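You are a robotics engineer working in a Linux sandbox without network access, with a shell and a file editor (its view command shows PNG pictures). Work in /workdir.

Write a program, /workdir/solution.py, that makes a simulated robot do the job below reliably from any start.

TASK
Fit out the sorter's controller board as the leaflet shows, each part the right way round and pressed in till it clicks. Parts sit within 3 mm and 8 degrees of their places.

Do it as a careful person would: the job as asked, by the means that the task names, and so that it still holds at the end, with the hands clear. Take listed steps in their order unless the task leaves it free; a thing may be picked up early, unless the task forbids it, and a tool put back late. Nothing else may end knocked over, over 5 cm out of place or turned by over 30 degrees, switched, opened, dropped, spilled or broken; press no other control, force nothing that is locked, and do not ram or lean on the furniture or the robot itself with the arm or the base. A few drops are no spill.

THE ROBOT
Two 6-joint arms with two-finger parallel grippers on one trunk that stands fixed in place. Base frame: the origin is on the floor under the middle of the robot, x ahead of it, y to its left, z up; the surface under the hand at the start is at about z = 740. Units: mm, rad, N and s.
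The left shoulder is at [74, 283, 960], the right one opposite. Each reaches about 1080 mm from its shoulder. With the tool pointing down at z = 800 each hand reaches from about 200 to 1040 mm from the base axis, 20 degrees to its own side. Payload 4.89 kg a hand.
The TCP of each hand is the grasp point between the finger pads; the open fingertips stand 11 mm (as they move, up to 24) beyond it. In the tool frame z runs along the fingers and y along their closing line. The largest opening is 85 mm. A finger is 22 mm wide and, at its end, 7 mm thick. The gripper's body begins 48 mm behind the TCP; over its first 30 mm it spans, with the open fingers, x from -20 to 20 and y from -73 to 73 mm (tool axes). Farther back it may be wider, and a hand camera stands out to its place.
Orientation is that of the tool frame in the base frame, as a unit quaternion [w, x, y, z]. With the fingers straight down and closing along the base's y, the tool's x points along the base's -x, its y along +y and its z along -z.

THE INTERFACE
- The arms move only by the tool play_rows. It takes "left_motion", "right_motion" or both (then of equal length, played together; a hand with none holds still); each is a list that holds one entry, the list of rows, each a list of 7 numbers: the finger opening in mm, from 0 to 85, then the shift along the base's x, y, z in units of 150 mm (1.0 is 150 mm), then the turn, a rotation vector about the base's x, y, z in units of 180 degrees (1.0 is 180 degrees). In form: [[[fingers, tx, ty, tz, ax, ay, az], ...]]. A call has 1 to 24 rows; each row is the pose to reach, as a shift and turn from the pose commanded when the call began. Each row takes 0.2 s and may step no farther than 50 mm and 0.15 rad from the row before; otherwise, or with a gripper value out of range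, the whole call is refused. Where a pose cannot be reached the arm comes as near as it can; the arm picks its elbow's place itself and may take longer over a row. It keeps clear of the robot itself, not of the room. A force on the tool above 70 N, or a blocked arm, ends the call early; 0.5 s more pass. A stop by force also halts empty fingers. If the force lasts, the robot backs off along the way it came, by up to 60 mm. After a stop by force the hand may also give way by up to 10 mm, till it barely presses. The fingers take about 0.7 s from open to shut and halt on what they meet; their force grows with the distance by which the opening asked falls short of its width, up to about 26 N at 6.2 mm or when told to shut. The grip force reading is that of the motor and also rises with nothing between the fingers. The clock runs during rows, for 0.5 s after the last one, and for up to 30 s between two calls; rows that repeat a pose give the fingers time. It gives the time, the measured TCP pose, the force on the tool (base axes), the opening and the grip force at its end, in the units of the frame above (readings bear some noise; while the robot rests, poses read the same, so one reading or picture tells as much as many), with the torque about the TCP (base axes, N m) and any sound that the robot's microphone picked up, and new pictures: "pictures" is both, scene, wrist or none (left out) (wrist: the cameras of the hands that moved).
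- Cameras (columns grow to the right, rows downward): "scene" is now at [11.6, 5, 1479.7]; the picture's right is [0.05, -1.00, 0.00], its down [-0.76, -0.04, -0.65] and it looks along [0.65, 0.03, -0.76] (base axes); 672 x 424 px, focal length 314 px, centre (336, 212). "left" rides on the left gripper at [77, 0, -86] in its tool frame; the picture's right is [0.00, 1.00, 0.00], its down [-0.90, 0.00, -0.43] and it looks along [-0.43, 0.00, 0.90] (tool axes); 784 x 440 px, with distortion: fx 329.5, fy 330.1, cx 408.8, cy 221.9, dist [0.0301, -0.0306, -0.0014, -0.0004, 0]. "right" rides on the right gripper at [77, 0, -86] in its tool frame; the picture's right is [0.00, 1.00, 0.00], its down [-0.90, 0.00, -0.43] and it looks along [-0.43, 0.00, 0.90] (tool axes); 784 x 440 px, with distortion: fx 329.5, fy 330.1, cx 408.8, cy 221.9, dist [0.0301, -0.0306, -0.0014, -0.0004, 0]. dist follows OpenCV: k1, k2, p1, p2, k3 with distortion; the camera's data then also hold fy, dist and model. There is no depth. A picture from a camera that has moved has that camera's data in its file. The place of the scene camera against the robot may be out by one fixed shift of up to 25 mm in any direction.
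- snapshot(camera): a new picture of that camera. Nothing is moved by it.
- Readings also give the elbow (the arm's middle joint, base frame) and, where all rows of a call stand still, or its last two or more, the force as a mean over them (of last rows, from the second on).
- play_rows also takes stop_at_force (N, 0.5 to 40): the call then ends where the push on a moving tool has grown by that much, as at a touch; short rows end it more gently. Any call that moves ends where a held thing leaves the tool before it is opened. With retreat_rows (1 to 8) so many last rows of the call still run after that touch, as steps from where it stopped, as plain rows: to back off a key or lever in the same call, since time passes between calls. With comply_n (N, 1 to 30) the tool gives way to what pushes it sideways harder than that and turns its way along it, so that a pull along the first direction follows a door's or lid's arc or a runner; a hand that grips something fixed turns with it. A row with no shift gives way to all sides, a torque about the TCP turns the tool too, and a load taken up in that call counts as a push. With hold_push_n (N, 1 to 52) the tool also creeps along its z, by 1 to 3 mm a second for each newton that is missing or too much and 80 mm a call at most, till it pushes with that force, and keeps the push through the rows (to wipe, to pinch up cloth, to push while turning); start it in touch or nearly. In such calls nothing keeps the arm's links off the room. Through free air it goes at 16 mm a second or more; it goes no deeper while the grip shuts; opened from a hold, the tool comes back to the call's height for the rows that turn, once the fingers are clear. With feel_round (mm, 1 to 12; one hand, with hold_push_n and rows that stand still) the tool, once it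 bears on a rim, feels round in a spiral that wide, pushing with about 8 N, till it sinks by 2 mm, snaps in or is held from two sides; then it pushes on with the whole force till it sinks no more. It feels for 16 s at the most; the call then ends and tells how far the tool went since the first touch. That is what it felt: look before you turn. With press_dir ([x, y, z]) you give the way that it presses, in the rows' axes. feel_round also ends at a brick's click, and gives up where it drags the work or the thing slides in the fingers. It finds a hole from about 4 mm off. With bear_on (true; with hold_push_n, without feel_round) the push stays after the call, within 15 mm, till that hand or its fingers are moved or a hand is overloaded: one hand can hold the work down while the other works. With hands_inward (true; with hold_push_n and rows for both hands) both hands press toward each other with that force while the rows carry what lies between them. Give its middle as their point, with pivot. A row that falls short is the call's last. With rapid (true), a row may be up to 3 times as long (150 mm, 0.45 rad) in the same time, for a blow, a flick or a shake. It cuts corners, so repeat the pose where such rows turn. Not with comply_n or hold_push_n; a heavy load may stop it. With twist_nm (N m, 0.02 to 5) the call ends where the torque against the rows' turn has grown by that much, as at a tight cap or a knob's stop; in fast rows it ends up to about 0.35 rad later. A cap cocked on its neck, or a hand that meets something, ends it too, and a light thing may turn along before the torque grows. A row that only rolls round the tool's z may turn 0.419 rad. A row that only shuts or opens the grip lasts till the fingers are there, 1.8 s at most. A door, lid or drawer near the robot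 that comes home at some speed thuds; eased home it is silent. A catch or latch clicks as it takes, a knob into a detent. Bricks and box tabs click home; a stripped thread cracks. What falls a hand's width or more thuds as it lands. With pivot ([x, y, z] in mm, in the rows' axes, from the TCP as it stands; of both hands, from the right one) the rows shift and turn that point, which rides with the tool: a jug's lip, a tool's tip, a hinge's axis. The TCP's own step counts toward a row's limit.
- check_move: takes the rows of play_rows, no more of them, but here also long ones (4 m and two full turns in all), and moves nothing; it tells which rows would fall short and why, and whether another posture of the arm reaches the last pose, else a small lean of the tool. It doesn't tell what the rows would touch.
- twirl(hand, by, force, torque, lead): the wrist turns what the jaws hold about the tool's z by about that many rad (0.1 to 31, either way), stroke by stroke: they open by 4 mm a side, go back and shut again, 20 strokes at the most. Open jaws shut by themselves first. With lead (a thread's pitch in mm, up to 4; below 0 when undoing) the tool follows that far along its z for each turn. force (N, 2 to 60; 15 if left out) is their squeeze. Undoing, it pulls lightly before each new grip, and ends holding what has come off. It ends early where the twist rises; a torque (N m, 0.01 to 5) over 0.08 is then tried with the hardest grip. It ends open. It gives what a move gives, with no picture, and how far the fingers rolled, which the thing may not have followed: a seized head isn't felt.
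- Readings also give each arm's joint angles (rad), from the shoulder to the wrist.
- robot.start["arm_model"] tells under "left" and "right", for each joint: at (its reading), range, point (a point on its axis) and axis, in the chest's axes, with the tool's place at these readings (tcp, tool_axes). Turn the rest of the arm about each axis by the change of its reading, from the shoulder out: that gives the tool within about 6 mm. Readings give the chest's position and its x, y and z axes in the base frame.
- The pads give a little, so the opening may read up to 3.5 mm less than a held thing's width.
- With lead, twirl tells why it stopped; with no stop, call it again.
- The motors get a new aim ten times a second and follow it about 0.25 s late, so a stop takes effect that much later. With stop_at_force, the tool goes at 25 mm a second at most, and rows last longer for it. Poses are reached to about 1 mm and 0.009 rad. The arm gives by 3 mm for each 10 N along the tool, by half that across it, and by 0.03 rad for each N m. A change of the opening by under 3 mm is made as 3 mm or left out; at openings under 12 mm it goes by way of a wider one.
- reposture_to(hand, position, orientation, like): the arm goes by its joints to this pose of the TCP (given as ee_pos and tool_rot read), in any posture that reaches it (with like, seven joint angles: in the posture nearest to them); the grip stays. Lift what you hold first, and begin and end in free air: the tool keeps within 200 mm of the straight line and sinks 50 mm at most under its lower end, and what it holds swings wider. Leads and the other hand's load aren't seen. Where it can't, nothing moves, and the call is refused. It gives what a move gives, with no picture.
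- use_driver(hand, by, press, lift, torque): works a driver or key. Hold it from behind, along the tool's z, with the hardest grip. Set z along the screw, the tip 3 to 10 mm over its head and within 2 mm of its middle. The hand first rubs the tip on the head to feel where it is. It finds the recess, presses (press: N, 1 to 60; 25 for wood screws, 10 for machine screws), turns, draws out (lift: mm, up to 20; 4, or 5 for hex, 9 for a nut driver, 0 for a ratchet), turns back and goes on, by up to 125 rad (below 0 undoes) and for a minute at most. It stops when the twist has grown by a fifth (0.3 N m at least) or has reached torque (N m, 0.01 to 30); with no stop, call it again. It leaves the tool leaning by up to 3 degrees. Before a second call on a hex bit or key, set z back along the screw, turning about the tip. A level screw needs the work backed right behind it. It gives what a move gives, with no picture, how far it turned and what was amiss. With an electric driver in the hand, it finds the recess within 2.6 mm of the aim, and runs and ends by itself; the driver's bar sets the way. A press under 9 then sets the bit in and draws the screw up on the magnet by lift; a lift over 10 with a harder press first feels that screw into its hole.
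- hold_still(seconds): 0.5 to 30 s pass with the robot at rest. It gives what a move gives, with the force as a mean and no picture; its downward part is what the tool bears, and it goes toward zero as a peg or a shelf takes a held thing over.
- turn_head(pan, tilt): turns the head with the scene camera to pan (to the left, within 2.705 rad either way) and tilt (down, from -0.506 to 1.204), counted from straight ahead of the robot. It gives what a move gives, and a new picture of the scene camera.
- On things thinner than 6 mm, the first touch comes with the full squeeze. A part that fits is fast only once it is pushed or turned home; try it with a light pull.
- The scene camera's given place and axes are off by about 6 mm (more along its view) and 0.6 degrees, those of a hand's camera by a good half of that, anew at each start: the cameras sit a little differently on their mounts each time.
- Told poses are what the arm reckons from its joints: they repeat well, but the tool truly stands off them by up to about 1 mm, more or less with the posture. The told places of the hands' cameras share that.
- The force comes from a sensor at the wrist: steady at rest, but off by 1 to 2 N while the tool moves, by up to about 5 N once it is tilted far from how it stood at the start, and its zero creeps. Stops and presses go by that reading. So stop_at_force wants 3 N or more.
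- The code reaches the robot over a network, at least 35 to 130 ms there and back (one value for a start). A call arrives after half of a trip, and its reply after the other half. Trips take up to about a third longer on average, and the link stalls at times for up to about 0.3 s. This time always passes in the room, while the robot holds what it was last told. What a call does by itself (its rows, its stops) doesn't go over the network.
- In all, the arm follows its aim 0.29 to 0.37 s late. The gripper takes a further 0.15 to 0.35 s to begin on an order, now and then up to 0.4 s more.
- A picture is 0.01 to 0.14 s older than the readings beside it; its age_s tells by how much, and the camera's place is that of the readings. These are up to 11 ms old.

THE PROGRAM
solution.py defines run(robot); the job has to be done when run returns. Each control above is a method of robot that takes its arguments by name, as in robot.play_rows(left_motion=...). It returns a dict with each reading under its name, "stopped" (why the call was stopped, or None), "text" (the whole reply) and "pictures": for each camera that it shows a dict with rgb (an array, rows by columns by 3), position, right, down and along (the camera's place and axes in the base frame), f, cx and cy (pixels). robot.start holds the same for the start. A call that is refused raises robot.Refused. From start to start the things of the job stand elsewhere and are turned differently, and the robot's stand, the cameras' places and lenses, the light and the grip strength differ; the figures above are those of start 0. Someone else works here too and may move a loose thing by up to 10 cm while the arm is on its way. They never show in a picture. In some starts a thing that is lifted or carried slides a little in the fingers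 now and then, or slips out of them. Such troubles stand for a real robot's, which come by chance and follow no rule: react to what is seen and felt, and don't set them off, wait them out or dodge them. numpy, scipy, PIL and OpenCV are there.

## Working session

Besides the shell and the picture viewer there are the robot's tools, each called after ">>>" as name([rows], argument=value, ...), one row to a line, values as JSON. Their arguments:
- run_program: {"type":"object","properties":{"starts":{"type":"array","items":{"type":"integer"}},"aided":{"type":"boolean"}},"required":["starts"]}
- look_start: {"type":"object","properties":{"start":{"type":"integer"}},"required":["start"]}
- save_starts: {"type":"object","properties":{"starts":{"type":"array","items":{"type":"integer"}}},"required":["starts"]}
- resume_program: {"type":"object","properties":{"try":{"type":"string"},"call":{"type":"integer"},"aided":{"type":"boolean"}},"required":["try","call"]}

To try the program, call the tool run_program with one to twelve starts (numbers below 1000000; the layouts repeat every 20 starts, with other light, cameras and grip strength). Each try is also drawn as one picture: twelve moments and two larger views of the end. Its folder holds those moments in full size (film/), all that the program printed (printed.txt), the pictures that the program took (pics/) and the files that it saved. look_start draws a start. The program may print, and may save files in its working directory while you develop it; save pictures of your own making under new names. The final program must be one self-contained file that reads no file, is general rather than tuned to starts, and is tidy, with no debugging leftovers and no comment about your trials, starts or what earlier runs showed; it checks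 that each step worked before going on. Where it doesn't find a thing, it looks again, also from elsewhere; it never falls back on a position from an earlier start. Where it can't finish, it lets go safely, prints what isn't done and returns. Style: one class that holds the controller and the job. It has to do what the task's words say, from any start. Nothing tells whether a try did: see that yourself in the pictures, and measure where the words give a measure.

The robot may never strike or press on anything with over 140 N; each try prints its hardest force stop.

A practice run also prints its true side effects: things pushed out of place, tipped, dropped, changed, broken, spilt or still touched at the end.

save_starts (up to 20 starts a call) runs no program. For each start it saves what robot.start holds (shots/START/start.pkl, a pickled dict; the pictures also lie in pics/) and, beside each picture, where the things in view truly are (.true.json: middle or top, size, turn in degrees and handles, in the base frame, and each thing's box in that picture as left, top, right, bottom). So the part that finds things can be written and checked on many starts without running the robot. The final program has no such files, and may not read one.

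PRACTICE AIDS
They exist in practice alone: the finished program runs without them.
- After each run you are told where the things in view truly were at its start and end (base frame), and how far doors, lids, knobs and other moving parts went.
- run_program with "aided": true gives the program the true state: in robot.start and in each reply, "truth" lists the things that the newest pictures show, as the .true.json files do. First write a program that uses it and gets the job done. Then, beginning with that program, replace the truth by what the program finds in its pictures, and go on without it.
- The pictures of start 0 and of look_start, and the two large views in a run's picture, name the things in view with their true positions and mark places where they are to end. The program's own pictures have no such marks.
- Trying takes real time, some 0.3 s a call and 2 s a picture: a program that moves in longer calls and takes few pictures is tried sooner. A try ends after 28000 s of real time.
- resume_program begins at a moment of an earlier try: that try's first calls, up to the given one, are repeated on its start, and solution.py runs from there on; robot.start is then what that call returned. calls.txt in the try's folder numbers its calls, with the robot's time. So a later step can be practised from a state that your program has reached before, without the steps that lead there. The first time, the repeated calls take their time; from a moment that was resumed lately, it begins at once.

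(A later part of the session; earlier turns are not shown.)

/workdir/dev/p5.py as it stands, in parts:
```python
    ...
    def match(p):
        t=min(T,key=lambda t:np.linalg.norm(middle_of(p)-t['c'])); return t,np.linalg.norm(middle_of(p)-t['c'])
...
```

View /workdir/runs/011_start3/film.png

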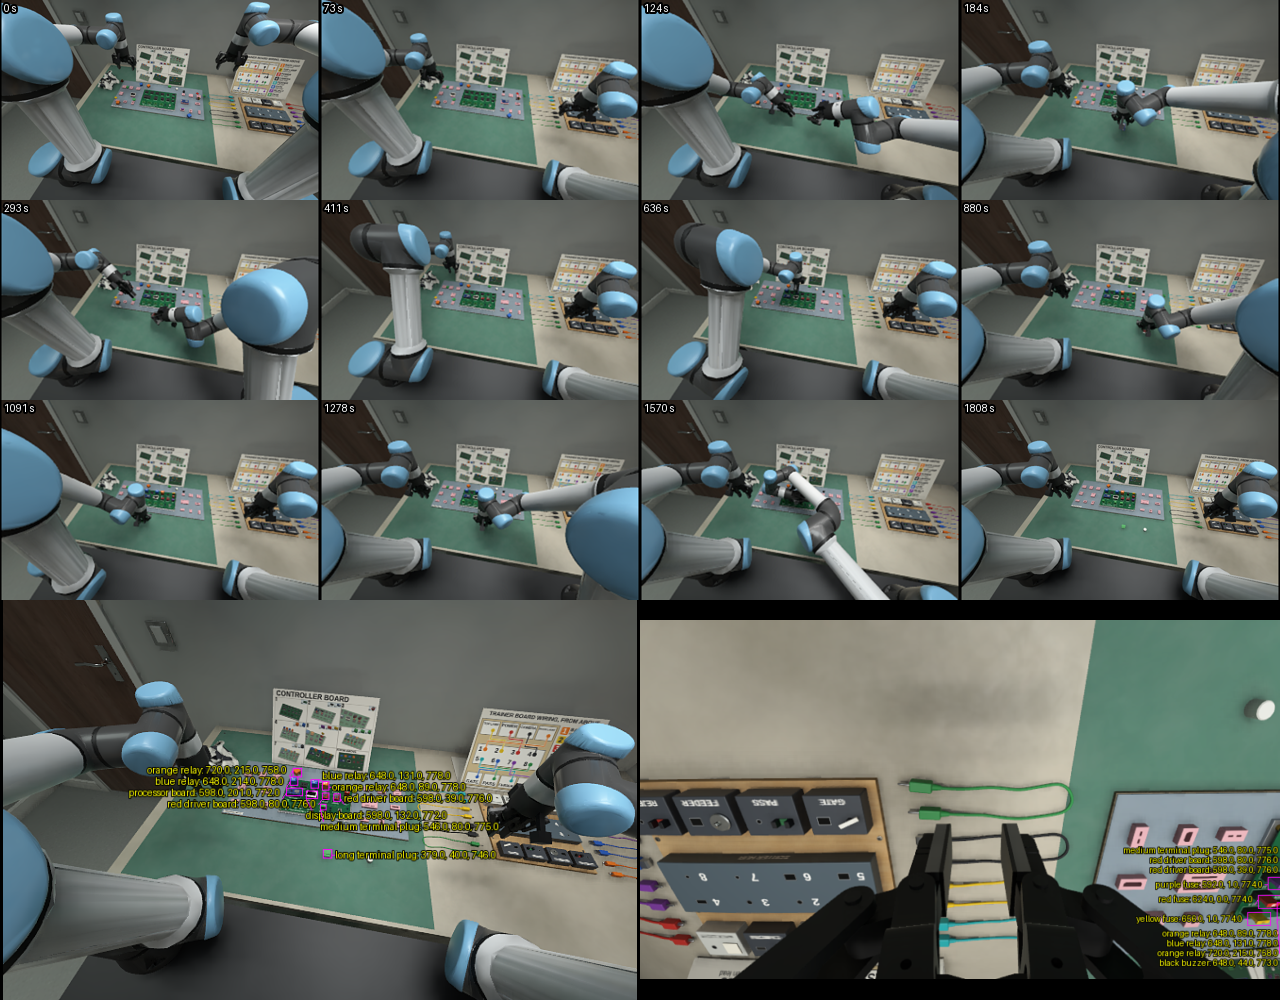

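```bash
cd /workdir; cat > dev/lg.py <<'E'
import sys,re
for d in sys.argv[1:]:
    print('#####',d)
    for l in open(d+'/log.txt'):
        l=l.rstrip()
        if re.match(r'(left|right)|l$|le$|lef$|$|      \[',l) and not l.startswith('      ['): continue
        if l.startswith('      ['): print(l.strip(),end=' '); continue
        l=re.sub(r'np\.float64|array','',l); l=re.sub(r' +',' ',l); l=l.replace('.0,',',').replace('.0]',']').replace('[ ','[')
        l=re.sub(r'stop stopped in row \d+ \(\w+ hand\): the force on the tool changed by as much.*heard','touch',l).replace('; the commanded pose is now the measured one','')
        print(l[:210])
E
python dev/lg.py runs/011_start3 | awk '/== 6 /{p=1} p' | head -230; sed -n 1,5p runs/011_start3/calls.txt; grep -n " 48[0-9]\.\| 49[0-9]\." runs/011_start3/calls.txt | cut -c1-250
```

```text
== 6 blue relay t=574
 short {'left': ([107.3, 0.4]), 'right': ([77. , 3.8])} clock: 577.6
 near [232. -106. 10.] [('blue relay', 0.75, [232, -106, 10]), ('purple fuse', 0.72, [185, -65, 13])]
[39]  plan hand over right hold 4.5 gap 34 tips [0. 2.2 2. ] [0. -1. -0.01] ((5.1), ([-0. , 0. , 14.9]))
 pre 0.81 [-0.4 0.1 -0.2]
[40]  down arrived True short 0.5 room 1.9 F [-0.7, 1, 0]
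 grasp right width 24.1 / 23.8 F [-0.7, 0.5, -0.1]
 held right blue relay q 0.56 moved [-0.5 1.4 -0.6 4.8 0.4 0.9]
[41]  take True [-0. 0. 14.9] [-0.2 -0.5 -0.8]
 grasp left width 20.4 / 19.8 F [0.4, -0.7, 4.1]
 held left blue relay q 0.64 moved [0.1 -1. 0.9 -2.5 0.7 -0. ]
[42]  aim board 0.80 [-0.27 0.25 -0.05 -0.02] wide 0.76 772 [2.6 0.2 -4.7 0.6 -0. -0.1] near 0.75 770 [-0.1 -0. -0.2 -0. -0.3 -0. ]
[43]  first 3.7 F [-3.4, 0.8, 12.9] [-0. -0.]
 stop None heard snap
 push -6 0.2 F [-3.9, 1.1, 15.2] True
 check height 0.0 q 0.97
[44] == 7 orange relay t=640
 near [-289. -86. 10.] [('yellow fuse', 0.86, [-333, -39, 2]), ('orange relay', 0.81, [-289, -86, 10]), ('knob', 0.37, [-317, -107, 10]), ('knob', 0.35, [-282, -107, 10])]
[45]  plan lay down left hold 4.2 gap 33 tips [-6. 4.9 11.4] [0.01 -1. 0. ] None
 pre 0.86 [-0.1 -0.2 -0.4]
[46]  down arrived True short 0.1 room 5.2 F [-1, 0, 0.9]
 grasp left width 22.9 / 22.9 F [-0.8, 0, 1.5]
 touch None
== 7 orange relay t=669
 near [-66. -221. 3.] [('orange relay', 0.81, [-66, -221, 2])]
[47]  plan hand over left hold 5.1 gap 34 tips [0. -7.9 -1.1] [0. -1. -0.01] ((5.2), ([-0. , 0. , 11.9]))
 pre 0.85 [0.1 0.5 -0.3]
[48]  down arrived True short 0.1 room 2.0 F [-0.7, 0.4, 0.7]
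 grasp left width 24.1 / 23.8 F [-0.9, 0.5, 0.5]
 held left orange relay q 0.51 moved [0.4 2. -1.3 3.9 -0.3 0.8]
[49]  take True [-0. 0. 12.9] [0.4 0.2 0.2]
 grasp right width 20.4 / 19.8 F [-0.4, -4.2, 0.3]
 held right orange relay q 0.74 moved [-0.5 -0.8 1.9 -2.6 0.6 0.3]
[50]  aim board 0.74 [-0.19 0.16 -0.24 -0.05] wide 0.67 806 [2.3 0.4 -5.2 1.4 1.8 1. ] near 0.79 834 [-0.2 0.2 -0.1 0.1 0. -0.1]
[51]  first 4.5 F [-3.6, -1.1, 10.3] [0.2 0. ]
 stop None heard snap
 push -6 0.4 F [-2.5, -2.1, 12.8] True
 check height 0.0 q 1.02
[52] == 8 yellow fuse t=725
 near [-333. -39. 2.] [('yellow fuse', 0.83, [-333, -39, 3])]
[53]  plan lay down left hold 3.5 gap 30 tips [0. 1.9 6.9] [0. 1. -0.07] None
 pre 0.82 [-0.3 0.4 -0.1]
[54]  down arrived True short -1.0 room 0.7 F [-1.1, 0.4, 4]
 grasp left width 20.0 / 20.0 F [-0.6, -0.2, 2.7]
 touch None
== 8 yellow fuse t=761
 near [-70. -211. -5.] [('yellow fuse', 0.85, [-69, -211, -5])]
[55]  plan hand over left hold 2.5 gap 29 tips [0. 1.6 -6.6] [0. 1. -0.07] ((4.7), ([-0., 0., 7.]))
 pre 0.92 [-0.4 0.1 -0. ]
[56]  touch None
 down arrived False short -0.7 room 0.4 F [-0.8, 0.2, 1.4]
 grasp left width 19.2 / 19.0 F [-0.9, 0.4, 1.2]
 held left yellow fuse q 0.82 moved [0.2 -1.4 -1. -3.8 0.4 -0.9]
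[57]  take True [-0. 0. 8.] [-0.2 0.2 0.2]
 grasp right width 5.9 / 6.0 F [-0.7, -2.8, 0.6]
 held right yellow fuse q 0.61 moved [-0.2 0.7 1. -0.1 1.2 -179.5]
[58]  aim board 0.72 [-0.04 0.08 -0.15 0.06] wide 0.45 143 [6.4 0.1 6.4 -5.4 -25.3 0.6] near 0.67 187 [-0. 0.1 -0. -0. 0. 0. ]
[59]  first 3.5 F [-2.5, -0.8, 10.7] [-0.1 0.4]
 stop None heard snap
 push -6 -0.2 F [-3.3, -1.1, 12.7] True
 check height 0.5 q 0.90
[60] == 9 red fuse t=818
 near [299. 121. 2.] [('red fuse', 0.69, [299, 121, 2]), ('short plug', 0.6, [352, 102, 1])]
[61]  plan hand over right hold 2.4 gap 29 tips [0. -0.3 -3.5] [0. -1. -0.05] ((4.3), ([-0., 0., 10.]))
 pre 0.78 [-0.3 -0.1 0.1]
[62]  down arrived True short -1.8 room 0.9 F [-0.2, 0, 0.4]
 grasp right width 19.2 / 19.0 F [0, 0.4, 0.7]
 stop stopped in row 7 (right hand): the held thing left the tool heard None
== 9 red fuse t=844
 near [195. 5. 4.] [('red fuse', 0.67, [231, 59, 2])]
[63]  near [231. 59. 2.] [('buzzer', 0.81, [187, 112, 9]), ('red fuse', 0.75, [231, 58, 2])]
[64]  plan lay down right hold 2.2 gap 30 tips [0. -0.5 13. ] [0. -1. -0.07] None
 pre 0.83 [-0.1 -0.2 0. ]
[65]  down arrived True short -2.1 room 0.7 F [-0.6, 0.7, 0.2]
 grasp right width 20.0 / 20.0 F [-0.2, 0.3, -0.3]
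 touch None
== 9 red fuse t=883
 near [210. -224. -5.] [('red fuse', 0.85, [210, -224, -5])]
[66]  plan hand over right hold 2.8 gap 29 tips [0. -1.9 -5.1] [0. -1. -0.03] ((4.6), ([-0., 0., 8.]))
 pre 0.86 [-0.1 -0.2 -0.1]
[67]  touch None
 down arrived False short -0.7 room 0.7 F [-0.4, 0.1, 0.3]
 grasp right width 19.2 / 19.0 F [-0.8, 0.4, -0.4]
 held right red fuse q 0.44 moved [-0.2 1.6 -1.5 5.6 -0.1 -0. ]
[68]  take True [-0. 0. 10.] [-0.1 -0.1 -0.2]
 grasp left width 6.3 / 6.0 F [0.8, -0.6, 2.9]
 held left red fuse q 0.25 moved [-0.2 -0.8 1.7 -5.2 -0.3 -0.3]
[69]  aim board 0.82 [-0.44 0.32 -0.01 0. ] wide 0.41 84 [-1.6 -1. 1. 0.9 2.6 -3.1] near 0.32 36 [-0. -0. -0. 0.1 -0. 0.1]
[70]  first 3.8 F [-3.5, 1.8, 12.4] [0.2 -0.2]
 stop None heard snap
 push -6 0.2 F [-2.8, 2.1, 13.3] True
 check height 0.5 q 0.58
[71] == 10 purple fuse t=941
 near [185. -65. 13.] [('purple fuse', 0.73, [185, -65, 14])]
[72]  plan press right hold 5.1 gap 16 tips [0. 0. 2.] [0. 0. -1.] None
 pre 0.61 [0. 0.1 -0. ]
[73]  down arrived True short -0.1 room 1.7 F [0.9, -0.4, 0.1]
 grasp right width 5.9 / 6.0 F [0.9, -0.6, 0.2]
 held right purple fuse q 0.45 moved [0.2 0.2 -0.1 0. 0.3 -178.8]
[74]  aim board 0.76 [0.08 0.5 -0.04 0. ] wide 0.25 48 [-2.6 0.5 -7. 0.4 17.4 1.3] near 0.29 56 [-0. 0. 0. 0. -0. 0.]
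[75]  first 4.0 F [-3.8, -1.2, 10.9] [-0.3 0.1]
 stop None heard snap
 push -6 0.1 F [-4.4, -1.9, 12.8] True
 check height 2.5 q 0.72
[76] == 11 short plug t=994
 near [352. 102. 1.] [('short plug', 0.58, [352, 102, 0]), ('knob', 0.43, [411, 70, 4])]
[77]  plan lay down right hold 3.7 gap 33 tips [-2.2 0.5 4.6] [-0.57 -0.82 0. ] None
 pre 0.58 [0. 0.1 0.1]
[78]  down arrived True short -0.3 room 0.7 F [-0.6, 0.9, 0.5]
 grasp right width 23.3 / 23.3 F [-0.5, 1, 0.4]
== 11 short plug t=1023
 near [210. -218. 0.] [('short plug', 0.7, [210, -223, -2])]
[79]  plan hand over right hold 3.8 gap 25 tips [0. -4.9 -7.5] [0. -1. -0.05] ((5.0), ([-0. , -1.5, 6.3]))
 pre 0.76 [-0.1 0. 0. ]
[80]  down arrived True short 0.3 room 1.6 F [-0.1, 0.2, 0.5]
 grasp right width 15.2 / 15.2 F [0.1, 0.1, 0.4]
 held right short plug q 0.48 moved [-0.4 2.4 -0. 5.1 -1.2 -0.4]
[81]  take True [-0. -1.5 6.3] [-0.1 0.1 0.2]
 grasp left width 13.3 / 13.1 F [1, -0.2, 2.6]
 held left short plug q 0.41 moved [0.9 -0.9 0.1 -1.8 -0.9 -0.4]
[82]  stop stopped in row 24 (left hand): the held thing left the tool heard None
== 11 short plug t=1068
 near [-81. -89. 5.] [('short plug', 0.69, [-49, -99, 6]), ('medium plug', 0.47, [-65, -55, 30]), ('short plug', 0.36, [-101, -54, 27])]
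[83]  plan lay down left hold 4.1 gap 33 tips [-7.6 -4.7 4.6] [-0.02 -1. 0. ] None
 pre 0.74 [-0.2 0.1 -0. ]
[84]  down arrived True short 0.3 room 2.2 F [-0.6, -0.2, 0.2]
 grasp left width 23.3 / 23.3 F [-0.3, -0.2, 0.3]
== 11 short plug t=1096
 near [-70. -208. -3.] [('short plug', 0.69, [-69, -208, -2])]
[85]  plan hand over left hold 4.0 gap 25 tips [0. -4.8 -5.9] [0. -1. -0.01] ((4.9), ([-0. , -1.5, 7.3]))
 pre 0.79 [-0.1 -0.1 -0.1]
[86]  down arrived True short 0.0 room 2.2 F [-0.9, -0.7, 0.2]
 grasp left width 15.2 / 15.2 F [-1, -0.5, 0.5]
 held left short plug q 0.46 moved [-0.5 0.4 -2.5 4.9 1.4 1.3]
[87]  take True [-0. -1.5 10.3] [-0.2 0. -0.1]
 grasp right width 13.3 / 13.0 F [0.1, -2.9, 1]
 held right short plug q 0.49 moved [0.6 -1. 0.4 -2. -1.3 -0.4]
[88]  aim board 0.77 [-0.42 0.73 0.08 0.06] wide 0.54 369 [-0.6 0.3 -1. 0.4 4.6 -0.9] near 0.58 374 [-0.1 0.1 -0.1 0. 0. -0. ]
[89]  first 5.5 F [0.3, -1.6, 11.6] [-0.3 0.7]
 stop stopped in row 4 (right hand): it sank and bears again, or is held from two sides heard snap
 felt -1.4 F [0.1, 1.5, 2.1] [0.4 0.5] clock: 1148.3
 push -6 -1.3 F [-2.4, -2.4, 9.3] True
 check height -0.5 q 0.53
[90] == 12 long plug t=1155
 near [67. 157. 6.] [('long plug', 0.59, [68, 157, 5])]
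[91]  plan hand over right hold 5.1 gap 35 tips [0. -4.5 6. ] [0. -1. -0.06] ((5.3), ([0. , -1.5, 2.3]))
 pre 0.67 [-0. 0.1 -0.1]
[92]  down arrived True short -0.1 room 2.3 F [-0.5, 0.1, -0.1]
 grasp right width 25.2 / 25.4 F [-0.6, -0.1, 0.6]
 held right long plug q 0.69 moved [-0.6 -1.9 -0.1 -3.4 1.4 -2.4]
[93] == 12 long plug t=1239
 near [70. -213. -2.] [('long plug', 0.62, [70, -213, -2])]
[94]  plan hand over right hold 5.2 gap 35 tips [0. -5.9 4.6] [0. -1. -0.01] ((5.3), ([0. , -1.5, 2.3]))
 pre 0.74 [0.1 0.3 -0.2]
[95]  down arrived True short -0.1 room 1.6 F [0.1, 0.7, -0.2]
 grasp right width 25.2 / 25.4 F [-0.4, 0.7, 0.2]
 held right long plug q 0.41 moved [-0.1 -0.3 0. -3.5 -0. -1.8]
[96]  touch None
== 12 long plug t=1283
 near [70. -215. -2.] [('long plug', 0.76, [70, -215, -2])]
[97]  plan hand over right hold 5.2 gap 35 tips [0. -5.6 4.5] [0. -1. -0.03] ((5.3), ([0. , -1.5, 2.3]))
 pre 0.62 [-0. 0.1 -0. ]
[98]  down arrived True short -0.5 room 1.7 F [-0.1, 0.3, 1]
 grasp right width 25.5 / 25.4 F [-0.3, 0.5, 0.9]
 held right long plug q 0.39 moved [-0.3 -0.6 -0.1 -4.3 -1.5 -1.8]
[99] == 12 long plug t=1323
 near [70. -215. -2.] [('long plug', 0.77, [70, -215, -2])]
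[100]  plan hand over right hold 5.2 gap 35 tips [0. -5.5 4.5] [0. -1. -0.05] ((5.3), ([0. , -1.5, 2.3]))
 pre 0.64 [-0.4 0.2 0.1]
[101]  down arrived True short -0.4 room 2.0 F [-0.5, 0.3, 0]
 grasp right width 25.2 / 25.4 F [-0.2, 0.4, 0.1]
 held right long plug q 0.40 moved [-0.4 -0.3 -0.1 -3.3 -1.4 -2.6]
[102] == 13 short plug t=1362
 near [-278. 87. 6.] [('short plug', 0.63, [-278, 87, 6])]
[103]  plan lay down left hold 4.1 gap 33 tips [3. -4. 4.6] [-0. -1. 0.] None
 pre 0.83 [-0.1 0.5 -0.1]
[104]  down arrived True short 0.2 room 2.3 F [-0.6, -0.3, 0.9]
 grasp left width 22.9 / 23.3 F [-0.6, -0.3, 0.6]
 touch None
== 13 short plug t=1392
 near [-70. -212. -2.] [('short plug', 0.71, [-70, -212, -2])]
[105]  plan hand over left hold 4.1 gap 25 tips [0. -5.5 -6. ] [0. -1. -0.03] ((4.9), ([-0. , -1.5, 7.3]))
 pre 0.80 [-0.2 0.2 0.1]
[106]  down arrived True short 0.1 room 1.6 F [-0.8, -0.1, 0.5]
 grasp left width 15.2 / 15.2 F [-1, -0.2, 0.3]
 held left short plug q 0.46 moved [-0.3 2.4 -0.6 5.9 1. 1.8]
[107]  take True [-0. -1.5 8.3] [-0.4 -0.4 0. ]
 grasp right width 13.7 / 13.0 F [0.3, -3, 1.2]
 held right short plug q 0.45 moved [0.6 -1. 1.4 -2.2 -1.1 -0.8]
[108]  aim board 0.75 [-0.29 0.58 0.03 0.08] wide 0.49 326 [1.9 0.8 -5.2 1.1 3.3 0.4] near 0.32 244 [-0.1 -0. -0. 0. 0. 0. ]
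[109]  first 4.9 F [-2.8, 0.5, 11.4] [-0.6 0.3]
 stop stopped in row 4 (right hand): it sank and bears again, or is held from two sides heard snap
 felt 1.5 F [-0.2, 0.2, 1.6] [-2. 0.7] clock: 1453.5
 push -6 1.6 F [-3.5, -4.5, 18] True
 check height -2.0 q 0.46
[110] == 14 medium plug t=1460
 near [-185. -34. 6.] [('medium plug', 0.62, [-185, -34, 5])]
[111]  plan hand over left hold 3.0 gap 26 tips [0. -2.7 -5.9] [0. -1. -0.06] ((5.1), ([-0. , -1.5, 8.3]))
 pre 0.83 [-0.1 0. 0. ]
[112]  down arrived True short 0.7 room 2.2 F [-1.8, -0.5, 1.8]
 grasp left width 20.4 / 20.3 F [-0.3, -0.2, 3.5]
 held left medium plug q 0.46 moved [0.3 2.2 -0.9 5.2 -0.6 0.7]
[113]  take True [-0. -1.5 8.3] [-0.4 0.3 0.3]
 grasp right width 13.3 / 13.0 F [0.2, -4, 1]
 held right medium plug q 0.52 moved [-0.1 -0.8 0.7 -1.7 1.3 -0.6]
[114]  aim board 0.76 [-0.41 0.47 0.08 0.07] wide 0.50 395 [4.2 0.6 -5.9 -0.6 -0.2 0.6] near 0.55 423 [-0.2 0.1 -0.2 0.1 -0. -0.1]
[115]  first 5.4 F [0.3, -1.7, 13] [-0.3 1. ]
 stop stopped in row 4 (right hand): it sank and bears again, or is held from two sides heard snap
 felt -0.4 F [0.9, 0.9, 2.2] [0.3 1. ] clock: 1522.7
 push -6 -0.4 F [-3.9, -2, 13.8] True
 check height -0.5 q 0.48
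[116] == 15 knob t=1529
 near [129. 133. 7.] [('buzzer', 0.66, [187, 112, 9]), ('knob', 0.66, [129, 133, 7])]
[117]  plan press right hold 3.6 gap 30 tips [-0. 0. 10.] [0. 0. -1.] None
 pre 0.43 [-0.2 0. 0.1]
[118]  down arrived True short 0.3 room 8.6 F [-0.3, 0.6, -0.4]
 grasp right width 19.6 / 19.9 F [-0.4, 0.4, 0.9]
 held right knob q 0.36 moved [-6. -0.1 11.8 0.2 93.6 1.4]
[119]  short {'right': ([50.3, 13.4])} clock: 1567.6
 short {'right': ([50.2, 13.1])} clock: 1568.9
 short {'right': ([51.1, 12.5])} clock: 1570.1
 touch None
== 15 knob t=1580
 near [210. -218. 3.] [('knob', 0.81, [210, -216, -0])]
[120]  plan press right hold 3.6 gap 30 tips [-0. 0. 10.] [0. 0. -1.] None
 pre 0.72 [-0.1 0.1 0.1]
[121]  down arrived True short -0.1 room 9.6 F [-0.5, 0, 0]
 grasp right width 20.0 / 19.9 F [0.1, 0.6, 0.4]
 held right knob q 0.28 moved [3. -0.8 17.3 -2.6 -103. 0.1]
[122]  stop stopped in row 8 (right hand): the arm was blocked (forearm on something outside) heard None
1 2.8 s play_rows
2 6.7 s play_rows
3 10.9 s play_rows
4 15.1 s play_rows
5 19.0 s play_rows
166:166 482.7 s play_rows
167:167 487.1 s play_rows
168:168 488.8 s play_rows
169:169 490.4 s play_rows
170:170 491.4 s play_rows
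171:171 496.2 s play_rows
172:172 497.5 s play_rows
173:173 499.6 s play_rows
```

```bash
cd /workdir; python dev/lg.py runs/011_start3 | awk '/\[122\]/{p=1} p' | head -60;  python dev/lg.py runs/011_start4 | grep -v "^ pre\|down arrived True\|heard snap$" | head -330 | cut -c1-190
```

```text
[122]  stop stopped in row 8 (right hand): the arm was blocked (forearm on something outside) heard None
 short {'right': ([84.5, 87.8])} clock: 1617.7
 stop stopped in row 3 (right hand): the arm was blocked (forearm on something outside) heard None
 short {'right': ([87.3, 85.9])} clock: 1618.7
 stop stopped in row 3 (right hand): the arm was blocked (forearm on something outside) heard None
 short {'right': ([89.4, 84.1])} clock: 1619.8
 touch None
== 15 knob t=1640
 near [211. -219. 7.] [('knob', 0.81, [210, -215, -0])]
[123]  plan press right hold 3.6 gap 30 tips [-0. 0. 10.] [0. 0. -1.] None
 pre 0.68 [-0. 0. 0.]
[124]  down arrived True short -0.0 room 9.7 F [-1, -0.2, -0.1]
 grasp right width 20.0 / 19.9 F [-0.5, -0.4, 0.3]
 held right knob q 0.25 moved [3.1 -0.9 17.5 -1.2 -105.2 -1. ]
[125]  stop stopped in row 12 (right hand): the arm was blocked (forearm on something outside) heard None
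 short {'right': ([94. , 94.2])} clock: 1678.1
 stop stopped in row 4 (right hand): the arm was blocked heard None
 short {'right': ([96.8, 86.6])} clock: 1679.5
 stop stopped in row 3 (right hand): the arm was blocked (forearm on something outside) heard None
 short {'right': ([99.2, 84.7])} clock: 1680.6
 touch None
== 15 knob t=1703
 near [210. -219. 8.] [('knob', 0.81, [210, -214, -0])]
[126]  plan press right hold 3.6 gap 30 tips [-0. 0. 10.] [0. 0. -1.] None
 pre 0.72 [-0.1 -0. 0. ]
[127]  down arrived True short -0.1 room 9.6 F [0, 0, 0.3]
 grasp right width 20.0 / 19.9 F [-0.1, 0, 0.7]
 held right knob q 0.30 moved [4.4 -0.1 14.8 -76.3 -76.1 66. ]
[128]  stop stopped in row 13 (right hand): the arm was blocked (forearm on something outside) heard None
 short {'right': ([67.8, 117.6])} clock: 1740.5
 stop stopped in row 3 (right hand): the arm was blocked (forearm on something outside) heard None
 short {'right': ([68.3, 115.3])} clock: 1741.5
 stop stopped in row 3 (right hand): the arm was blocked (forearm on something outside) heard None
 short {'right': ([69. , 112.9])} clock: 1742.6
 touch None
== 16 buzzer t=1752
 near [187. 112. 9.] [('buzzer', 0.78, [187, 112, 9])]
[129]  plan press right hold 4.3 gap 27 tips [0. 0. 2.] [0. 0. -1.] None
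 pre 0.84 [-0.2 -0.1 -0.1]
[130]  down arrived True short 0.3 room 7.5 F [-0.2, 0.6, -0.1]
 grasp right width 17.8 / 17.5 F [-0.1, 0.2, -0.6]
 held right buzzer q 0.65 moved [-0.3 -0.4 0.3 -3.3 0.7 -0.9]
[131]  aim board 0.69 [-0.42 0.34 -0.14 -0.01] wide 0.57 341 [4.5 0.8 -5.9 2.2 1.8 0.7] near 0.59 297 [0. 0.1 -0. -0. -0. 0. ]
[132]  first 3.2 F [-5.6, -2.2, 10] [-0.7 -0.1]
 stop None heard snap
 push -6 -0.5 F [-3, -1.6, 9.5] True
 check height -2.0 q 0.37
[133] 
##### runs/011_start4
== 0 display t=39
 near [-179. -2. 9.] [('display', 0.84, [-179, -2, 9]), ('knob', 0.37, [-184, 2, 20])]
[1]  plan lay down left hold 2.2 gap 39 tips [17.4 0. 1.8] [-0.51 0. -0.86] None
 grasp left width 28.8 / 29.0 F [-0.2, 0.1, 0.2]
 touch None
== 0 display t=104
 near [-70. -230. 4.] [('display', 0.72, [-68, -231, 2])]
[3]  plan press right hold 3.6 gap 39 tips [-0. 0. 5.5] [0. 0. -1.] None
 grasp right width 29.2 / 29.0 F [-0.3, -0.7, -1.3]
 held right display q 0.53 moved [0.7 -0.1 0. 0.4 -0. 0.6]
[5]  aim board 0.77 [-0.14 -0.36 0.08 0.03] wide 0.47 685 [4.1 0.3 -5.9 -0.6 -5. -0.5] near 0.62 759 [0. -0.1 -0.1 -0. 0.1 -0.1]
[6]  touch None
 first 5.8 F [0.3, -0.6, 1.2] [-0.4 0.4]
 felt -0.9 F [0.6, 0.3, 1.6] [-0.1 0.1] clock: 160.7
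 push -6 -1.0 F [-3.9, -2.4, 10.4] True
 check height -0.5 q 0.80
[7] == 1 processor t=167
 near [200. 10. 12.] [('processor', 0.77, [200, 10, 12])]
[8]  plan press right hold 4.0 gap 36 tips [-0. 0. 2.8] [0. 0. -1.] None
 grasp right width 25.9 / 26.0 F [0.3, -0.3, 0.4]
 held right processor q 0.63 moved [0.2 -0.2 -0.4 0.1 0.2 -0. ]
[10]  aim board 0.74 [-0.57 0.08 0.19 0.02] wide 0.51 1165 [5.3 -0.1 -5.8 -0.4 -7.2 -0.6] near 0.64 1281 [-0. -0. -0.1 -0.1 -0.1 0.2]
[11]  touch None
 first 5.7 F [0.2, 0.4, 0.5] [-0.4 -0. ]
 felt -0.6 F [-0.9, -0.8, 0.8] [0.3 0.2] clock: 222.1
 push -6 -0.6 F [-3.2, -3.2, 10.4] True
 check height 0.0 q 0.83
[12] == 2 driver t=228
 near [-220. -67. 10.] [('driver', 0.79, [-220, -66, 9]), ('medium plug', 0.6, [-185, -65, 14]), ('short plug', 0.55, [-194, -100, 5]), ('knob', 0.34, [-267, -114, 10])]
[13]  plan hand over left hold 2.5 gap 29 tips [0. 3.4 -5.8] [0. -0.92 0.39] ((4.2), ([-0., 0., 11.]))
 grasp left width 18.7 / 18.7 F [0, -0.2, 0.2]
 held left driver q 0.67 moved [0.1 0.3 0. -1.9 -0.1 -0.5]
[15]  take True [-0. 0. 11.] [-0.8 -0.6 0.3]
 grasp right width 10.4 / 11.0 F [1, -1.8, -1.3]
 held right driver q 0.67 moved [0. 0.2 -0.2 3. -0.1 1.1]
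[16]  aim board 0.77 [-0.6 0.04 0.07 0.03] wide 0.52 411 [-1.5 0.1 2.6 -2.6 -1.8 -1.4] near 0.58 430 [-0.1 -0.1 -0. 0.1 0. 0. ]
[17]  touch None
 first 6.6 F [-0.6, -0.5, 0.6] [-0.3 0.3]
 felt -0.9 F [-0.5, -0.5, 0.9] [0.3 0.2] clock: 287.0
 push -6 -0.9 F [-2.6, -2, 9.9] True
 check height 0.0 q 0.50
[18] == 3 driver t=293
 near [277. 101. 9.] [('driver', 0.76, [277, 101, 9])]
[19]  plan hand over right hold 2.9 gap 31 tips [0. 0.6 -4.7] [0. -0.92 0.39] ((4.2), ([-0., 0., 11.]))
 grasp right width 18.7 / 18.7 F [-0.6, -0.5, -0.7]
 held right driver q 0.63 moved [0.4 1.1 -0.8 5. -0.2 0.7]
[21]  take True [-0. 0. 11.] [0.2 0.4 0.1]
 grasp left width 10.4 / 11.0 F [0.6, -0.2, 1.8]
 held left driver q 0.59 moved [0.1 0.6 -0.4 4.7 -1. 2.2]
[22]  aim board 0.78 [-0.19 0.51 0.25 -0.03] wide 0.49 319 [-2.6 0.3 2.8 0.1 1.2 0.8] near 0.49 269 [-0.1 0.2 -0.1 -0. -0. 0.1]
[23]  touch None
 first 7.9 F [-0.4, -0.1, 0.5] [0.3 0.3]
 felt -1.2 F [-0.4, 0.8, 1.3] [0.2 0.6] clock: 358.8
 push -6 -1.0 F [-2.6, 1.4, 10.5] True
 check height -1.0 q 0.38
[24] == 4 blue relay t=365
 near [-362. 8. 2.] [('blue relay', 0.72, [-362, 7, 3]), ('knob', 0.41, [-413, 55, 2])]
[25]  plan hand over left hold 4.9 gap 34 tips [0. -1.1 2. ] [0. -1. 0.] ((5.1), ([-0. , 0. , 14.9]))
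 grasp left width 23.9 / 23.8 F [0.2, 0.9, 0.3]
 held left blue relay q 0.53 moved [-0. 0.8 -1.3 4.2 1. 3.6]
[27]  take True [-0. 0. 14.9] [0.2 0.1 0.1]
 grasp right width 20.9 / 19.8 F [0.6, -0.7, -0.8]
 held right blue relay q 0.73 moved [0.2 -0.7 1.6 -2.2 1.1 1.5]
[28]  aim board 0.73 [-0.75 0.04 0.2 0.01] wide 0.61 819 [2.6 -0.8 -5.1 -1.3 1.9 -2.4] near 0.79 818 [-0.1 0. -0.1 0. -0. -0.2]
[29]  first 6.0 F [-0.6, -2.6, 11.7] [-0.3 0.7]
 felt -0.1 F [1.3, -1.1, 2] [0. 0.4] clock: 432.0
 push -6 0.2 F [-2.6, -2.2, 9.6] True
 check height -0.5 q 1.00
[30] == 5 orange relay t=438
 near [-364. -54. 2.] [('orange relay', 0.75, [-364, -53, 1])]
[31]  plan hand over left hold 5.1 gap 34 tips [0. -7.1 0.5] [0. -1. 0.01] ((5.2), ([-0. , 0. , 12.9]))
 grasp left width 23.9 / 23.8 F [0.1, 0.4, -0.2]
 held left orange relay q 0.45 moved [0. 2.2 -1.7 4.8 1.1 3.6]
[33]  take True [-0. 0. 13.9] [0.1 0.1 -0.3]
 grasp right width 21.6 / 19.8 F [0.6, -1.4, -1]
 held right orange relay q 0.75 moved [0.7 -0.8 1.7 -2.5 0.3 1.3]
[34]  aim board 0.80 [-0.7 0.05 0.1 -0.05] wide 0.71 840 [3. 0.3 -6.2 1.2 2.5 -1.3] near 0.81 826 [-0. 0.1 0. -0. 0.1 -0.2]
[35]  first 5.5 F [-0.5, -1.7, 11.2] [-0. 0.6]
 felt 0.9 F [-0.5, -0.9, 2.4] [-0.1 0.5] clock: 498.5
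 push -6 0.4 F [-3.6, -4.3, 12.5] True
 check height -0.5 q 1.02
[36] == 6 blue relay t=505
 near [399. 92. 5.] [('blue relay', 0.7, [399, 92, 6]), ('yellow fuse', 0.37, [435, 58, 4]), ('yellow fuse', 0.33, [456, 56, 4]), ('knob', 0.29, [424, 73, 3]), ('yellow fuse', 0.28, [412, 59
[37]  plan hand over right hold 5.0 gap 34 tips [0. -13.9 0.9] [0. -0.96 0.27] ((5.2), ([-0. , 0. , 13.9]))
 grasp right width 24.5 / 23.8 F [-1.2, -2.1, 3.9]
 held right blue relay q 0.77 moved [-0. 0.3 2.1 4.6 -0.2 0. ]
[39]  take True [-0. 0. 9.9] [-0.8 -0.4 0.3]
 grasp left width 20.0 / 19.8 F [-0.1, -0.2, 2.4]
 held left blue relay q 0.75 moved [-0.7 -0.1 1. -1.6 -1. -0.2]
[40]  aim board 0.80 [-0.65 0.41 0.24 -0.07] wide 0.77 800 [2.4 0. -4.9 1.1 4.2 -0.1] near 0.66 739 [0. -0.1 -0. 0.1 0. 0. ]
[41]  first 4.7 F [-3.5, 1.7, 12.5] [-0.4 -0. ]
 felt 1.5 F [0, 0.9, 1.9] [-0.4 -0.1] clock: 572.4
 push -6 1.3 F [-3.7, 1.5, 16.7] True
 check height 0.5 q 0.98
[42] == 7 orange relay t=579
 near [-101. 117. 9.] [('orange relay', 0.74, [-96, 113, 10])]
[43]  plan hand over left hold 4.3 gap 34 tips [0. 3.1 2. ] [0. -1. -0.01] ((5.1), ([-0. , 0. , 14.9]))
 grasp left width 23.9 / 23.8 F [-0.1, -0.2, 0.7]
 held left orange relay q 0.53 moved [0.2 -0.4 -0.8 -2.2 -0.6 -1.6]
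[45]  take True [-0. 0. 16.9] [-0. 0.1 0.6]
 grasp right width 20.3 / 19.8 F [-0.1, -2.6, -2]
 held right orange relay q 0.78 moved [-0.4 0.1 1.3 1. 0.9 -0.2]
[46]  aim board 0.76 [-0.64 0.46 0.17 -0.08] wide 0.65 884 [2.9 -1.1 -6.7 -3.6 4.2 -2.3] near 0.72 812 [-0.2 0.1 -0.1 0.1 -0. -0. ]
[47]  first 4.4 F [-2.3, -2.8, 10.9] [-0.1 -0.5]
 push -6 0.5 F [-3.6, -2.2, 13.7] True
 check height 0.0 q 1.03
[48] == 8 yellow fuse t=633
 near [-311. 150. 2.] [('yellow fuse', 0.69, [-311, 151, 3])]
[49]  plan hand over left hold 2.8 gap 29 tips [0. 1.2 -5.1] [0. 1. -0.09] ((4.4), ([-0., 0., 9.]))
 grasp left width 19.3 / 19.0 F [0.3, 0.7, 0.6]
 held left yellow fuse q 0.80 moved [0. -0.9 0.7 -0.8 5.3 179. ]
[51]  take True [-0. 0. 8.] [0.2 -0.1 0.3]
 grasp right width 5.9 / 6.0 F [0.9, -2.7, -1.2]
 held right yellow fuse q 0.46 moved [0.2 -0.3 15. -179.9 -3.1 -0.9]
[52]  stop stopped in row 23 (right hand): the arm was blocked (forearm on something outside) heard None
 short {'left': ([0.6, 0.2]), 'right': ([208.3, 116.8])} clock: 677.9
 stop stopped in row 3 (right hand): the arm was blocked (forearm on something outside) heard None
 short {'left': ([0.5, 0.2]), 'right': ([213.9, 115.7])} clock: 679.7
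 stop stopped in row 4 (right hand): the arm was blocked (forearm on something outside) heard None
 short {'left': ([4.4, 0.3]), 'right': ([218.8, 107.6])} clock: 681.1
 touch None
== 8 yellow fuse t=700
 near [69. -215. 11.] [('yellow fuse', 0.86, [81, -215, -6])]
[53]  plan hand over right hold 2.7 gap 29 tips [0. 0.8 -3.6] [0. 1. -0.06] ((4.3), ([-0., 0., 10.]))
 grasp right width 19.3 / 19.0 F [-0.9, -0.7, -0.2]
 held right yellow fuse q 0.56 moved [0.4 -1. -0.7 -3.6 1.2 -1.7]
[55]  take True [-0. 0. 11.] [0.3 0.7 -0.1]
 grasp left width 5.9 / 6.0 F [0.4, -0.4, 1.9]
 held left yellow fuse q 0.54 moved [0.1 -0. -0.3 -1.7 5.5 177.7]
[56]  aim board 0.76 [-0.43 0.78 0.15 -0.02] wide 0.69 295 [-1. -0.2 -4. 0.8 -8.2 1. ] near 0.63 192 [0. -0.1 -0. 0. 0. 0.1]
[57]  touch None
 first 6.7 F [0, 0, 0.8] [-0. 0.3]
 felt -1.6 F [-0.1, 0.2, 1.9] [-0.5 0.2] clock: 756.8
 push -6 -1.5 F [-2.7, 1.3, 10.2] True
 check height 1.0 q 0.99
[58] == 9 red fuse t=764
 near [143. 140. 2.] [('red fuse', 0.78, [143, 140, 2])]
[59]  plan hand over right hold 2.3 gap 29 tips [0. -1.1 -6.5] [0. -1. -0.03] ((4.7), ([-0., 0., 7.]))
 grasp right width 19.3 / 19.0 F [-0.3, -0.4, -0.7]
 held right red fuse q 0.45 moved [-0.5 2.8 -2.2 8.7 0.6 -0. ]
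[61]  take True [-0. 0. 10.] [0.2 0.1 -0.4]
 grasp left width 6.5 / 6.0 F [0.8, 0.1, 1.4]
 held left red fuse q 0.01 moved [0.9 0.6 0. -10.8 4.3 -175. ]
[62]  aim board 0.79 [-0.58 0.76 0.1 -0.02] wide 0.43 149 [2.6 -0.6 -4. -5.1 10.5 0.8] near 0.30 99 [-0. -0.3 -0. 0.1 -0. 0. ]
[63]  first 5.1 F [-3, 2.4, 12.6] [0.3 0.6]
 felt -2.5 F [-0.6, 0.2, 2.5] [-0.6 0.9] clock: 827.5
 push -6 -2.5 F [-3.3, 1.3, 8.9] True
 check height -1.0 q 0.28
[64] == 10 purple fuse t=834
 near [168. -35. 2.] [('purple fuse', 0.74, [168, -36, 3])]
[65]  plan hand over right hold 2.5 gap 29 tips [0. 1.4 -6.6] [0. 1. -0.05] ((4.7), ([-0., 0., 7.]))
 grasp right width 19.3 / 19.0 F [-0.2, -1.4, 2.5]
 stop stopped in row 11 (right hand): the held thing left the tool heard None
== 10 purple fuse t=916
 near [57. -149. 4.] [('purple fuse', 0.78, [30, -139, -6])]
[67]  plan hand over right hold 1.4 gap 24 tips [0. 1. -6.5] [0. 1. -0.04] ((4.7), ([-0., 0., 7.]))
[68]  touch None
 down arrived False short 1.1 room 0.6 F [-0.3, -0.7, 1.1]
 grasp right width 0.0 / 19.0 F [-2.3, -2.1, 5.2]
== 10 purple fuse t=942
 near [30. -139. -6.] [('purple fuse', 0.76, [29, -135, -6])]
[69] == 10 purple fuse t=949
 near [29. -135. -6.] [('purple fuse', 0.74, [29, -135, -5])]
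[70] == 11 short plug t=956
 near [-194. -100. 6.] [('medium plug', 0.59, [-185, -65, 14]), ('short plug', 0.54, [-194, -99, 5])]
[71]  plan lay down left hold 5.1 gap 25 tips [0. -4.8 7.6] [0. -1. -0.02] None
 grasp left width 15.1 / 15.2 F [-0.3, 0.1, 0.2]
== 11 short plug t=989
 near [-70. -218. -3.] [('short plug', 0.69, [-70, -218, -2])]
[73]  plan lay down left hold 5.1 gap 25 tips [0. -4.6 6. ] [0. -1. -0.04] None
 grasp left width 15.1 / 15.2 F [0.3, 0, 0.2]
 touch None
== 11 short plug t=1013
 near [-70. -217. -2.] [('short plug', 0.67, [-69, -217, -2])]
[75]  plan lay down left hold 5.1 gap 25 tips [0. -4.6 6. ] [0. -1. -0.04] None
 grasp left width 15.1 / 15.2 F [-0.1, 0.4, 0.3]
 touch None
== 11 short plug t=1037
 near [-70. -216. -3.] [('short plug', 0.7, [-70, -216, -2])]
[77]  plan lay down left hold 5.1 gap 25 tips [0. -4.6 6. ] [0. -1. -0.04] None
 grasp left width 15.1 / 15.2 F [0.2, 0.4, 0.2]
 touch None
== 12 long plug t=1060
 near [-16. -1. 32.] [('medium plug', 0.47, [-54, -52, 33])]
[79]  near [394. 37. -1.] [('long plug', 0.67, [394, 37, -1]), ('knob', 0.33, [420, 29, 2]), ('knob', 0.3, [412, 73, -0])]
[80]  plan lay down right hold 5.1 gap 33 tips [0.7 -6.4 4.6] [0.14 -0.99 0. ] None
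 grasp right width 23.6 / 23.3 F [-0.2, -0.9, 3.1]
== 12 long plug t=1107
 near [140. -215. -1.] [('long plug', 0.73, [140, -215, -2])]
[82]  plan lay down right hold 5.1 gap 35 tips [0. -4.6 6. ] [0. -1. -0.05] None
 grasp right width 25.6 / 25.4 F [-0.5, 0, 1]
 touch None
== 12 long plug t=1136
 near [140. -217. -2.] [('long plug', 0.77, [141, -216, -2])]
[84]  plan lay down right hold 5.2 gap 35 tips [0. -5.4 4.4] [0. -1. -0.05] None
 grasp right width 25.2 / 25.4 F [-0.3, -1.2, 0.6]
 touch None
== 12 long plug t=1160
 near [140. -215. -2.] [('long plug', 0.77, [140, -215, -3])]
[86]  plan lay down right hold 5.1 gap 35 tips [0. -4.6 6. ] [0. -1. -0.04] None
 grasp right width 25.2 / 25.4 F [-0.7, -0.8, 0.2]
 touch None
== 13 short plug t=1184
 near [-70. -217. -2.] [('short plug', 0.69, [-70, -217, -2])]
[88]  plan lay down left hold 5.2 gap 25 tips [0. -5.6 4.5] [0. -1. -0.04] None
 grasp left width 15.1 / 15.2 F [-0.2, 0.1, 0.6]
 touch None
== 13 short plug t=1211
 near [-70. -215. -2.] [('short plug', 0.67, [-70, -215, -2])]
[90]  plan lay down left hold 5.1 gap 25 tips [0. -4.7 6. ] [0. -1. -0.04] None
 grasp left width 15.1 / 15.2 F [-0.1, 0.1, 0.8]
 touch None
== 13 short plug t=1235
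 near [-70. -216. -3.] [('short plug', 0.65, [-70, -216, -2])]
[92]  plan lay down left hold 5.2 gap 25 tips [0. -5. 4.6] [0. -1. -0.] None
 grasp left width 15.1 / 15.2 F [0.1, 0.2, 0.5]
 touch None
== 13 short plug t=1259
 near [-70. -215. -2.] [('short plug', 0.63, [-70, -215, -2])]
[94]  plan lay down left hold 5.1 gap 25 tips [0. -5. 4.7] [0. -1. 0.] None
 grasp left width 15.1 / 15.2 F [0.4, 0.5, 1.1]
 touch None
== 14 medium plug t=1283
 near [-185. -65. 14.] [('medium plug', 0.59, [-185, -65, 15])]
[96]  plan lay down left hold 5.3 gap 23 tips [-0.1 -1.5 1.5] [-0.02 0. -1. ] None
 grasp left width 12.8 / 13.1 F [0, 0.3, 0.6]
 touch None
== 14 medium plug t=1308
 near [-210. -214. 3.] [('medium plug', 0.65, [-210, -215, 3])]
[98]  plan lay down left hold 5.3 gap 23 tips [-0.1 -1.5 -1.6] [-0.01 0. -1. ] None
 grasp left width 13.1 / 13.1 F [0, 0.4, 0.4]
 touch None
== 14 medium plug t=1332
 near [-210. -215. 3.] [('medium plug', 0.64, [-210, -215, 3])]
[100]  plan lay down left hold 5.3 gap 23 tips [-0. -1.5 -1.6] [-0.01 0. -1. ] None
 grasp left width 13.1 / 13.1 F [0, 0.1, 0.7]
 touch None
== 14 medium plug t=1356
 near [-210. -215. 3.] [('medium plug', 0.65, [-210, -215, 3])]
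[102]  plan lay down left hold 5.3 gap 23 tips [-0. -1.5 -1.7] [-0. 0. -1.] None
 grasp left width 12.8 / 13.1 F [-0.4, 0.2, 0.6]
 touch None
== 15 knob t=1380
 near [-3. 149. 8.] [('knob', 0.72, [-3, 149, 8])]
[104]  plan press left hold 3.6 gap 30 tips [-0. 0. 10.] [0. 0. -1.] None
 grasp left width 19.6 / 19.9 F [0, 0.2, 0.8]
 held left knob q 0.30 moved [-7.9 -0.2 12.4 -80.3 82.6 -59.5]
[106]  stop stopped in row 22 (left hand): the arm was blocked (forearm on something outside) heard None
 short {'left': ([84.8, 86.7])} clock: 1412.2
 stop stopped in row 2 (left hand): the arm was blocked (forearm on something outside) heard None
 short {'left': ([94.5, 85.6])} clock: 1413.9
 stop stopped in row 4 (left hand): the arm was blocked (forearm on something outside) heard None
 short {'left': ([89.9, 79.2])} clock: 1415.2
== 15 knob t=1425
 near [-141. -169. 3.] [('knob', 0.79, [-141, -169, -1])]
[107]  plan press left hold 3.6 gap 30 tips [-0. 0. 10.] [0. 0. -1.] None
 grasp left width 19.3 / 19.9 F [-0.3, -0.2, 1.2]
 held left knob q 0.29 moved [-6.5 0.3 12.1 -134.8 -0.4 -116.3]
[109]  short {'left': ([51.8, 15.8])} clock: 1458.3
 short {'left': ([52. , 15.1])} clock: 1459.3
 short {'left': ([52.7, 15.1])} clock: 1460.5
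 touch None
== 15 knob t=1471
 near [-140. -172. 3.] [('knob', 0.8, [-140, -171, -1])]
[110]  plan press left hold 3.6 gap 30 tips [-0. 0. 10.] [0. 0. -1.] None
 grasp left width 19.6 / 19.9 F [0, 0.3, 1]
 held left knob q 0.29 moved [7.7 -0.2 11.1 -0.8 -103.7 -1.3]
[112] == 15 knob t=1514
 near [-139. -169. 1.] [('knob', 0.78, [-139, -169, -1])]
[113]  plan press left hold 3.6 gap 30 tips [-0. 0. 10.] [0. 0. -1.] None
 grasp left width 19.6 / 19.9 F [0.1, 0.1, 1.4]
 held left knob q 0.28 moved [8.4 -0.2 12.9 -79.1 -76.6 62.2]
[115]  stop stopped in row 24 (left hand): the arm was blocked (forearm on something outside) heard None
 short {'left': ([75.8, 77.1])} clock: 1545.2
 stop stopped in row 2 (left hand): the arm was blocked (forearm on something outside) heard None
 short {'left': ([86.5, 76. ])} clock: 1547.0
 stop stopped in row 4 (left hand): the arm was blocked (forearm on something outside) heard None
 short {'left': ([91.8, 69.1])} clock: 1549.0
 touch None
== 16 buzzer t=1560
 near [185. 85. 12.] [('buzzer', 0.74, [185, 85, 12])]
[116]  plan press right hold 4.2 gap 27 tips [-0. 0. 3.] [0. 0. -1.] None
 grasp right width 18.0 / 17.5 F [-1.2, -0.7, 1.5]
 held right buzzer q 0.68 moved [0.3 -0.3 0.2 0.2 -2.3 -90.9]
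[118]  stop stopped in row 15 (right hand): the held thing left the tool heard None
== 16 buzzer t=1595
 near [45. -56. 3.] [('short plug', 0.77, [-20, -7, 35]), ('buzzer', 0.54, [74, -71, 23]), ('short plug', 0.35, [-11, -51, 26]), ('short plug', 0.32, [31, -51, 28])]
[119]  plan hand over right hold 2.4 gap 15 tips [1.3 0.8 -2. ] [-0.01 -0. 1. ] ((4.3), ([0., 0., 2.]))
 grasp right width 5.9 / 4.7 F [0, -0.9, 1.4]
 stop stopped in row 2 (right hand): the arm was blocked (forearm on something outside) heard None
 short {'right': ([12.4, 5.1]), 'left': ([3.2, 4.8])} clock: 1625.5
 stop stopped in row 1 (right hand): the arm was blocked (forearm on something outside) heard None
 short {'right': ([17.8, 2. ]), 'left': ([1.2, 1.9])} clock: 1627.4
 stop stopped in row 1 (right hand): the arm was blocked (forearm on something outside) heard None
 short {'right': ([20.3, 0.6]), 'left': ([0.6, 0.5])} clock: 1629.3
 touch None
== 16 buzzer t=1642
 near [210. -171. 2.] []
[121]  near [-484. 58. 2.] [('knob', 0.37, [-519, 58, -1]), ('knob', 0.3, [-518, 95, 4])]
[122]  near [-472. 157. 3.] [('knob', 0.34, [-461, 129, 6]), ('knob', 0.29, [-428, 120, 4])]
[123]  near [-484. 56. 2.] [('knob', 0.36, [-519, 58, -1]), ('knob', 0.29, [-516, 96, 5]), ('knob', 0.27, [-430, 49, 4]), ('buzzer', 0.27, [-506, 128, 1])]
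[124]  near [-414. 154. 1.] [('knob', 0.35, [-387, 142, 2]), ('knob', 0.31, [-424, 117, 4]), ('buzzer', 0.3, [-488, 107, 3])]
[125]  near [-515. 116. 3.] [('knob', 0.35, [-452, 114, -0]), ('knob', 0.27, [-513, 153, -1])]
[126] == 16 buzzer t=1742
 near [14. 49. 30.] [('buzzer', 0.69, [29, 53, 30])]
[127] 
```

```bash
cd /workdir; cat dev/sheet.py; python - <<'E'
import cv2,glob,numpy as np
def row(d,ns):
    ims=[cv2.imread(glob.glob(f'runs/{d}/d{n:03d}_*.png')[0]) for n in ns]
    im=np.hstack(ims); return np.pad(im,((0,0),(0,max(0,1500-im.shape[1])),(0,0)))[:,:1500]
R=[row('011_start3',[117,118,119,120,122,129]),row('011_start3',[130,131,132,133,68,69,70,71]),row('011_start4',[51,52,61,62,63,64]),row('011_start4',[104,105,106,118,119]),row('011_start4',[79,127,67,68])]
cv2.imwrite('pics/a.png',np.vstack(R))
E
```

```text
import sys,glob,cv2,numpy as np
fs=sys.argv[2:]; W=1560; rows=[];cur=[];w=0
for f in fs:
    im=cv2.imread(f); s=float(sys.argv[1])/im.shape[0]; im=cv2.resize(im,None,fx=s,fy=s,interpolation=cv2.INTER_AREA)[:,:W].copy()
    cv2.putText(im,f.split('/')[-1][:-4],(3,12),0,.42,(0,255,255))
    if w+im.shape[1]>W: rows.append(cur);cur=[];w=0
    cur.append(im);w+=im.shape[1]
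rows.append(cur)
rows=[np.hstack(r) for r in rows]; cv2.imwrite('/workdir/pics/a.png',np.vstack([cv2.copyMakeBorder(r,0,0,0,W-r.shape[1],0) for r in rows]))
```

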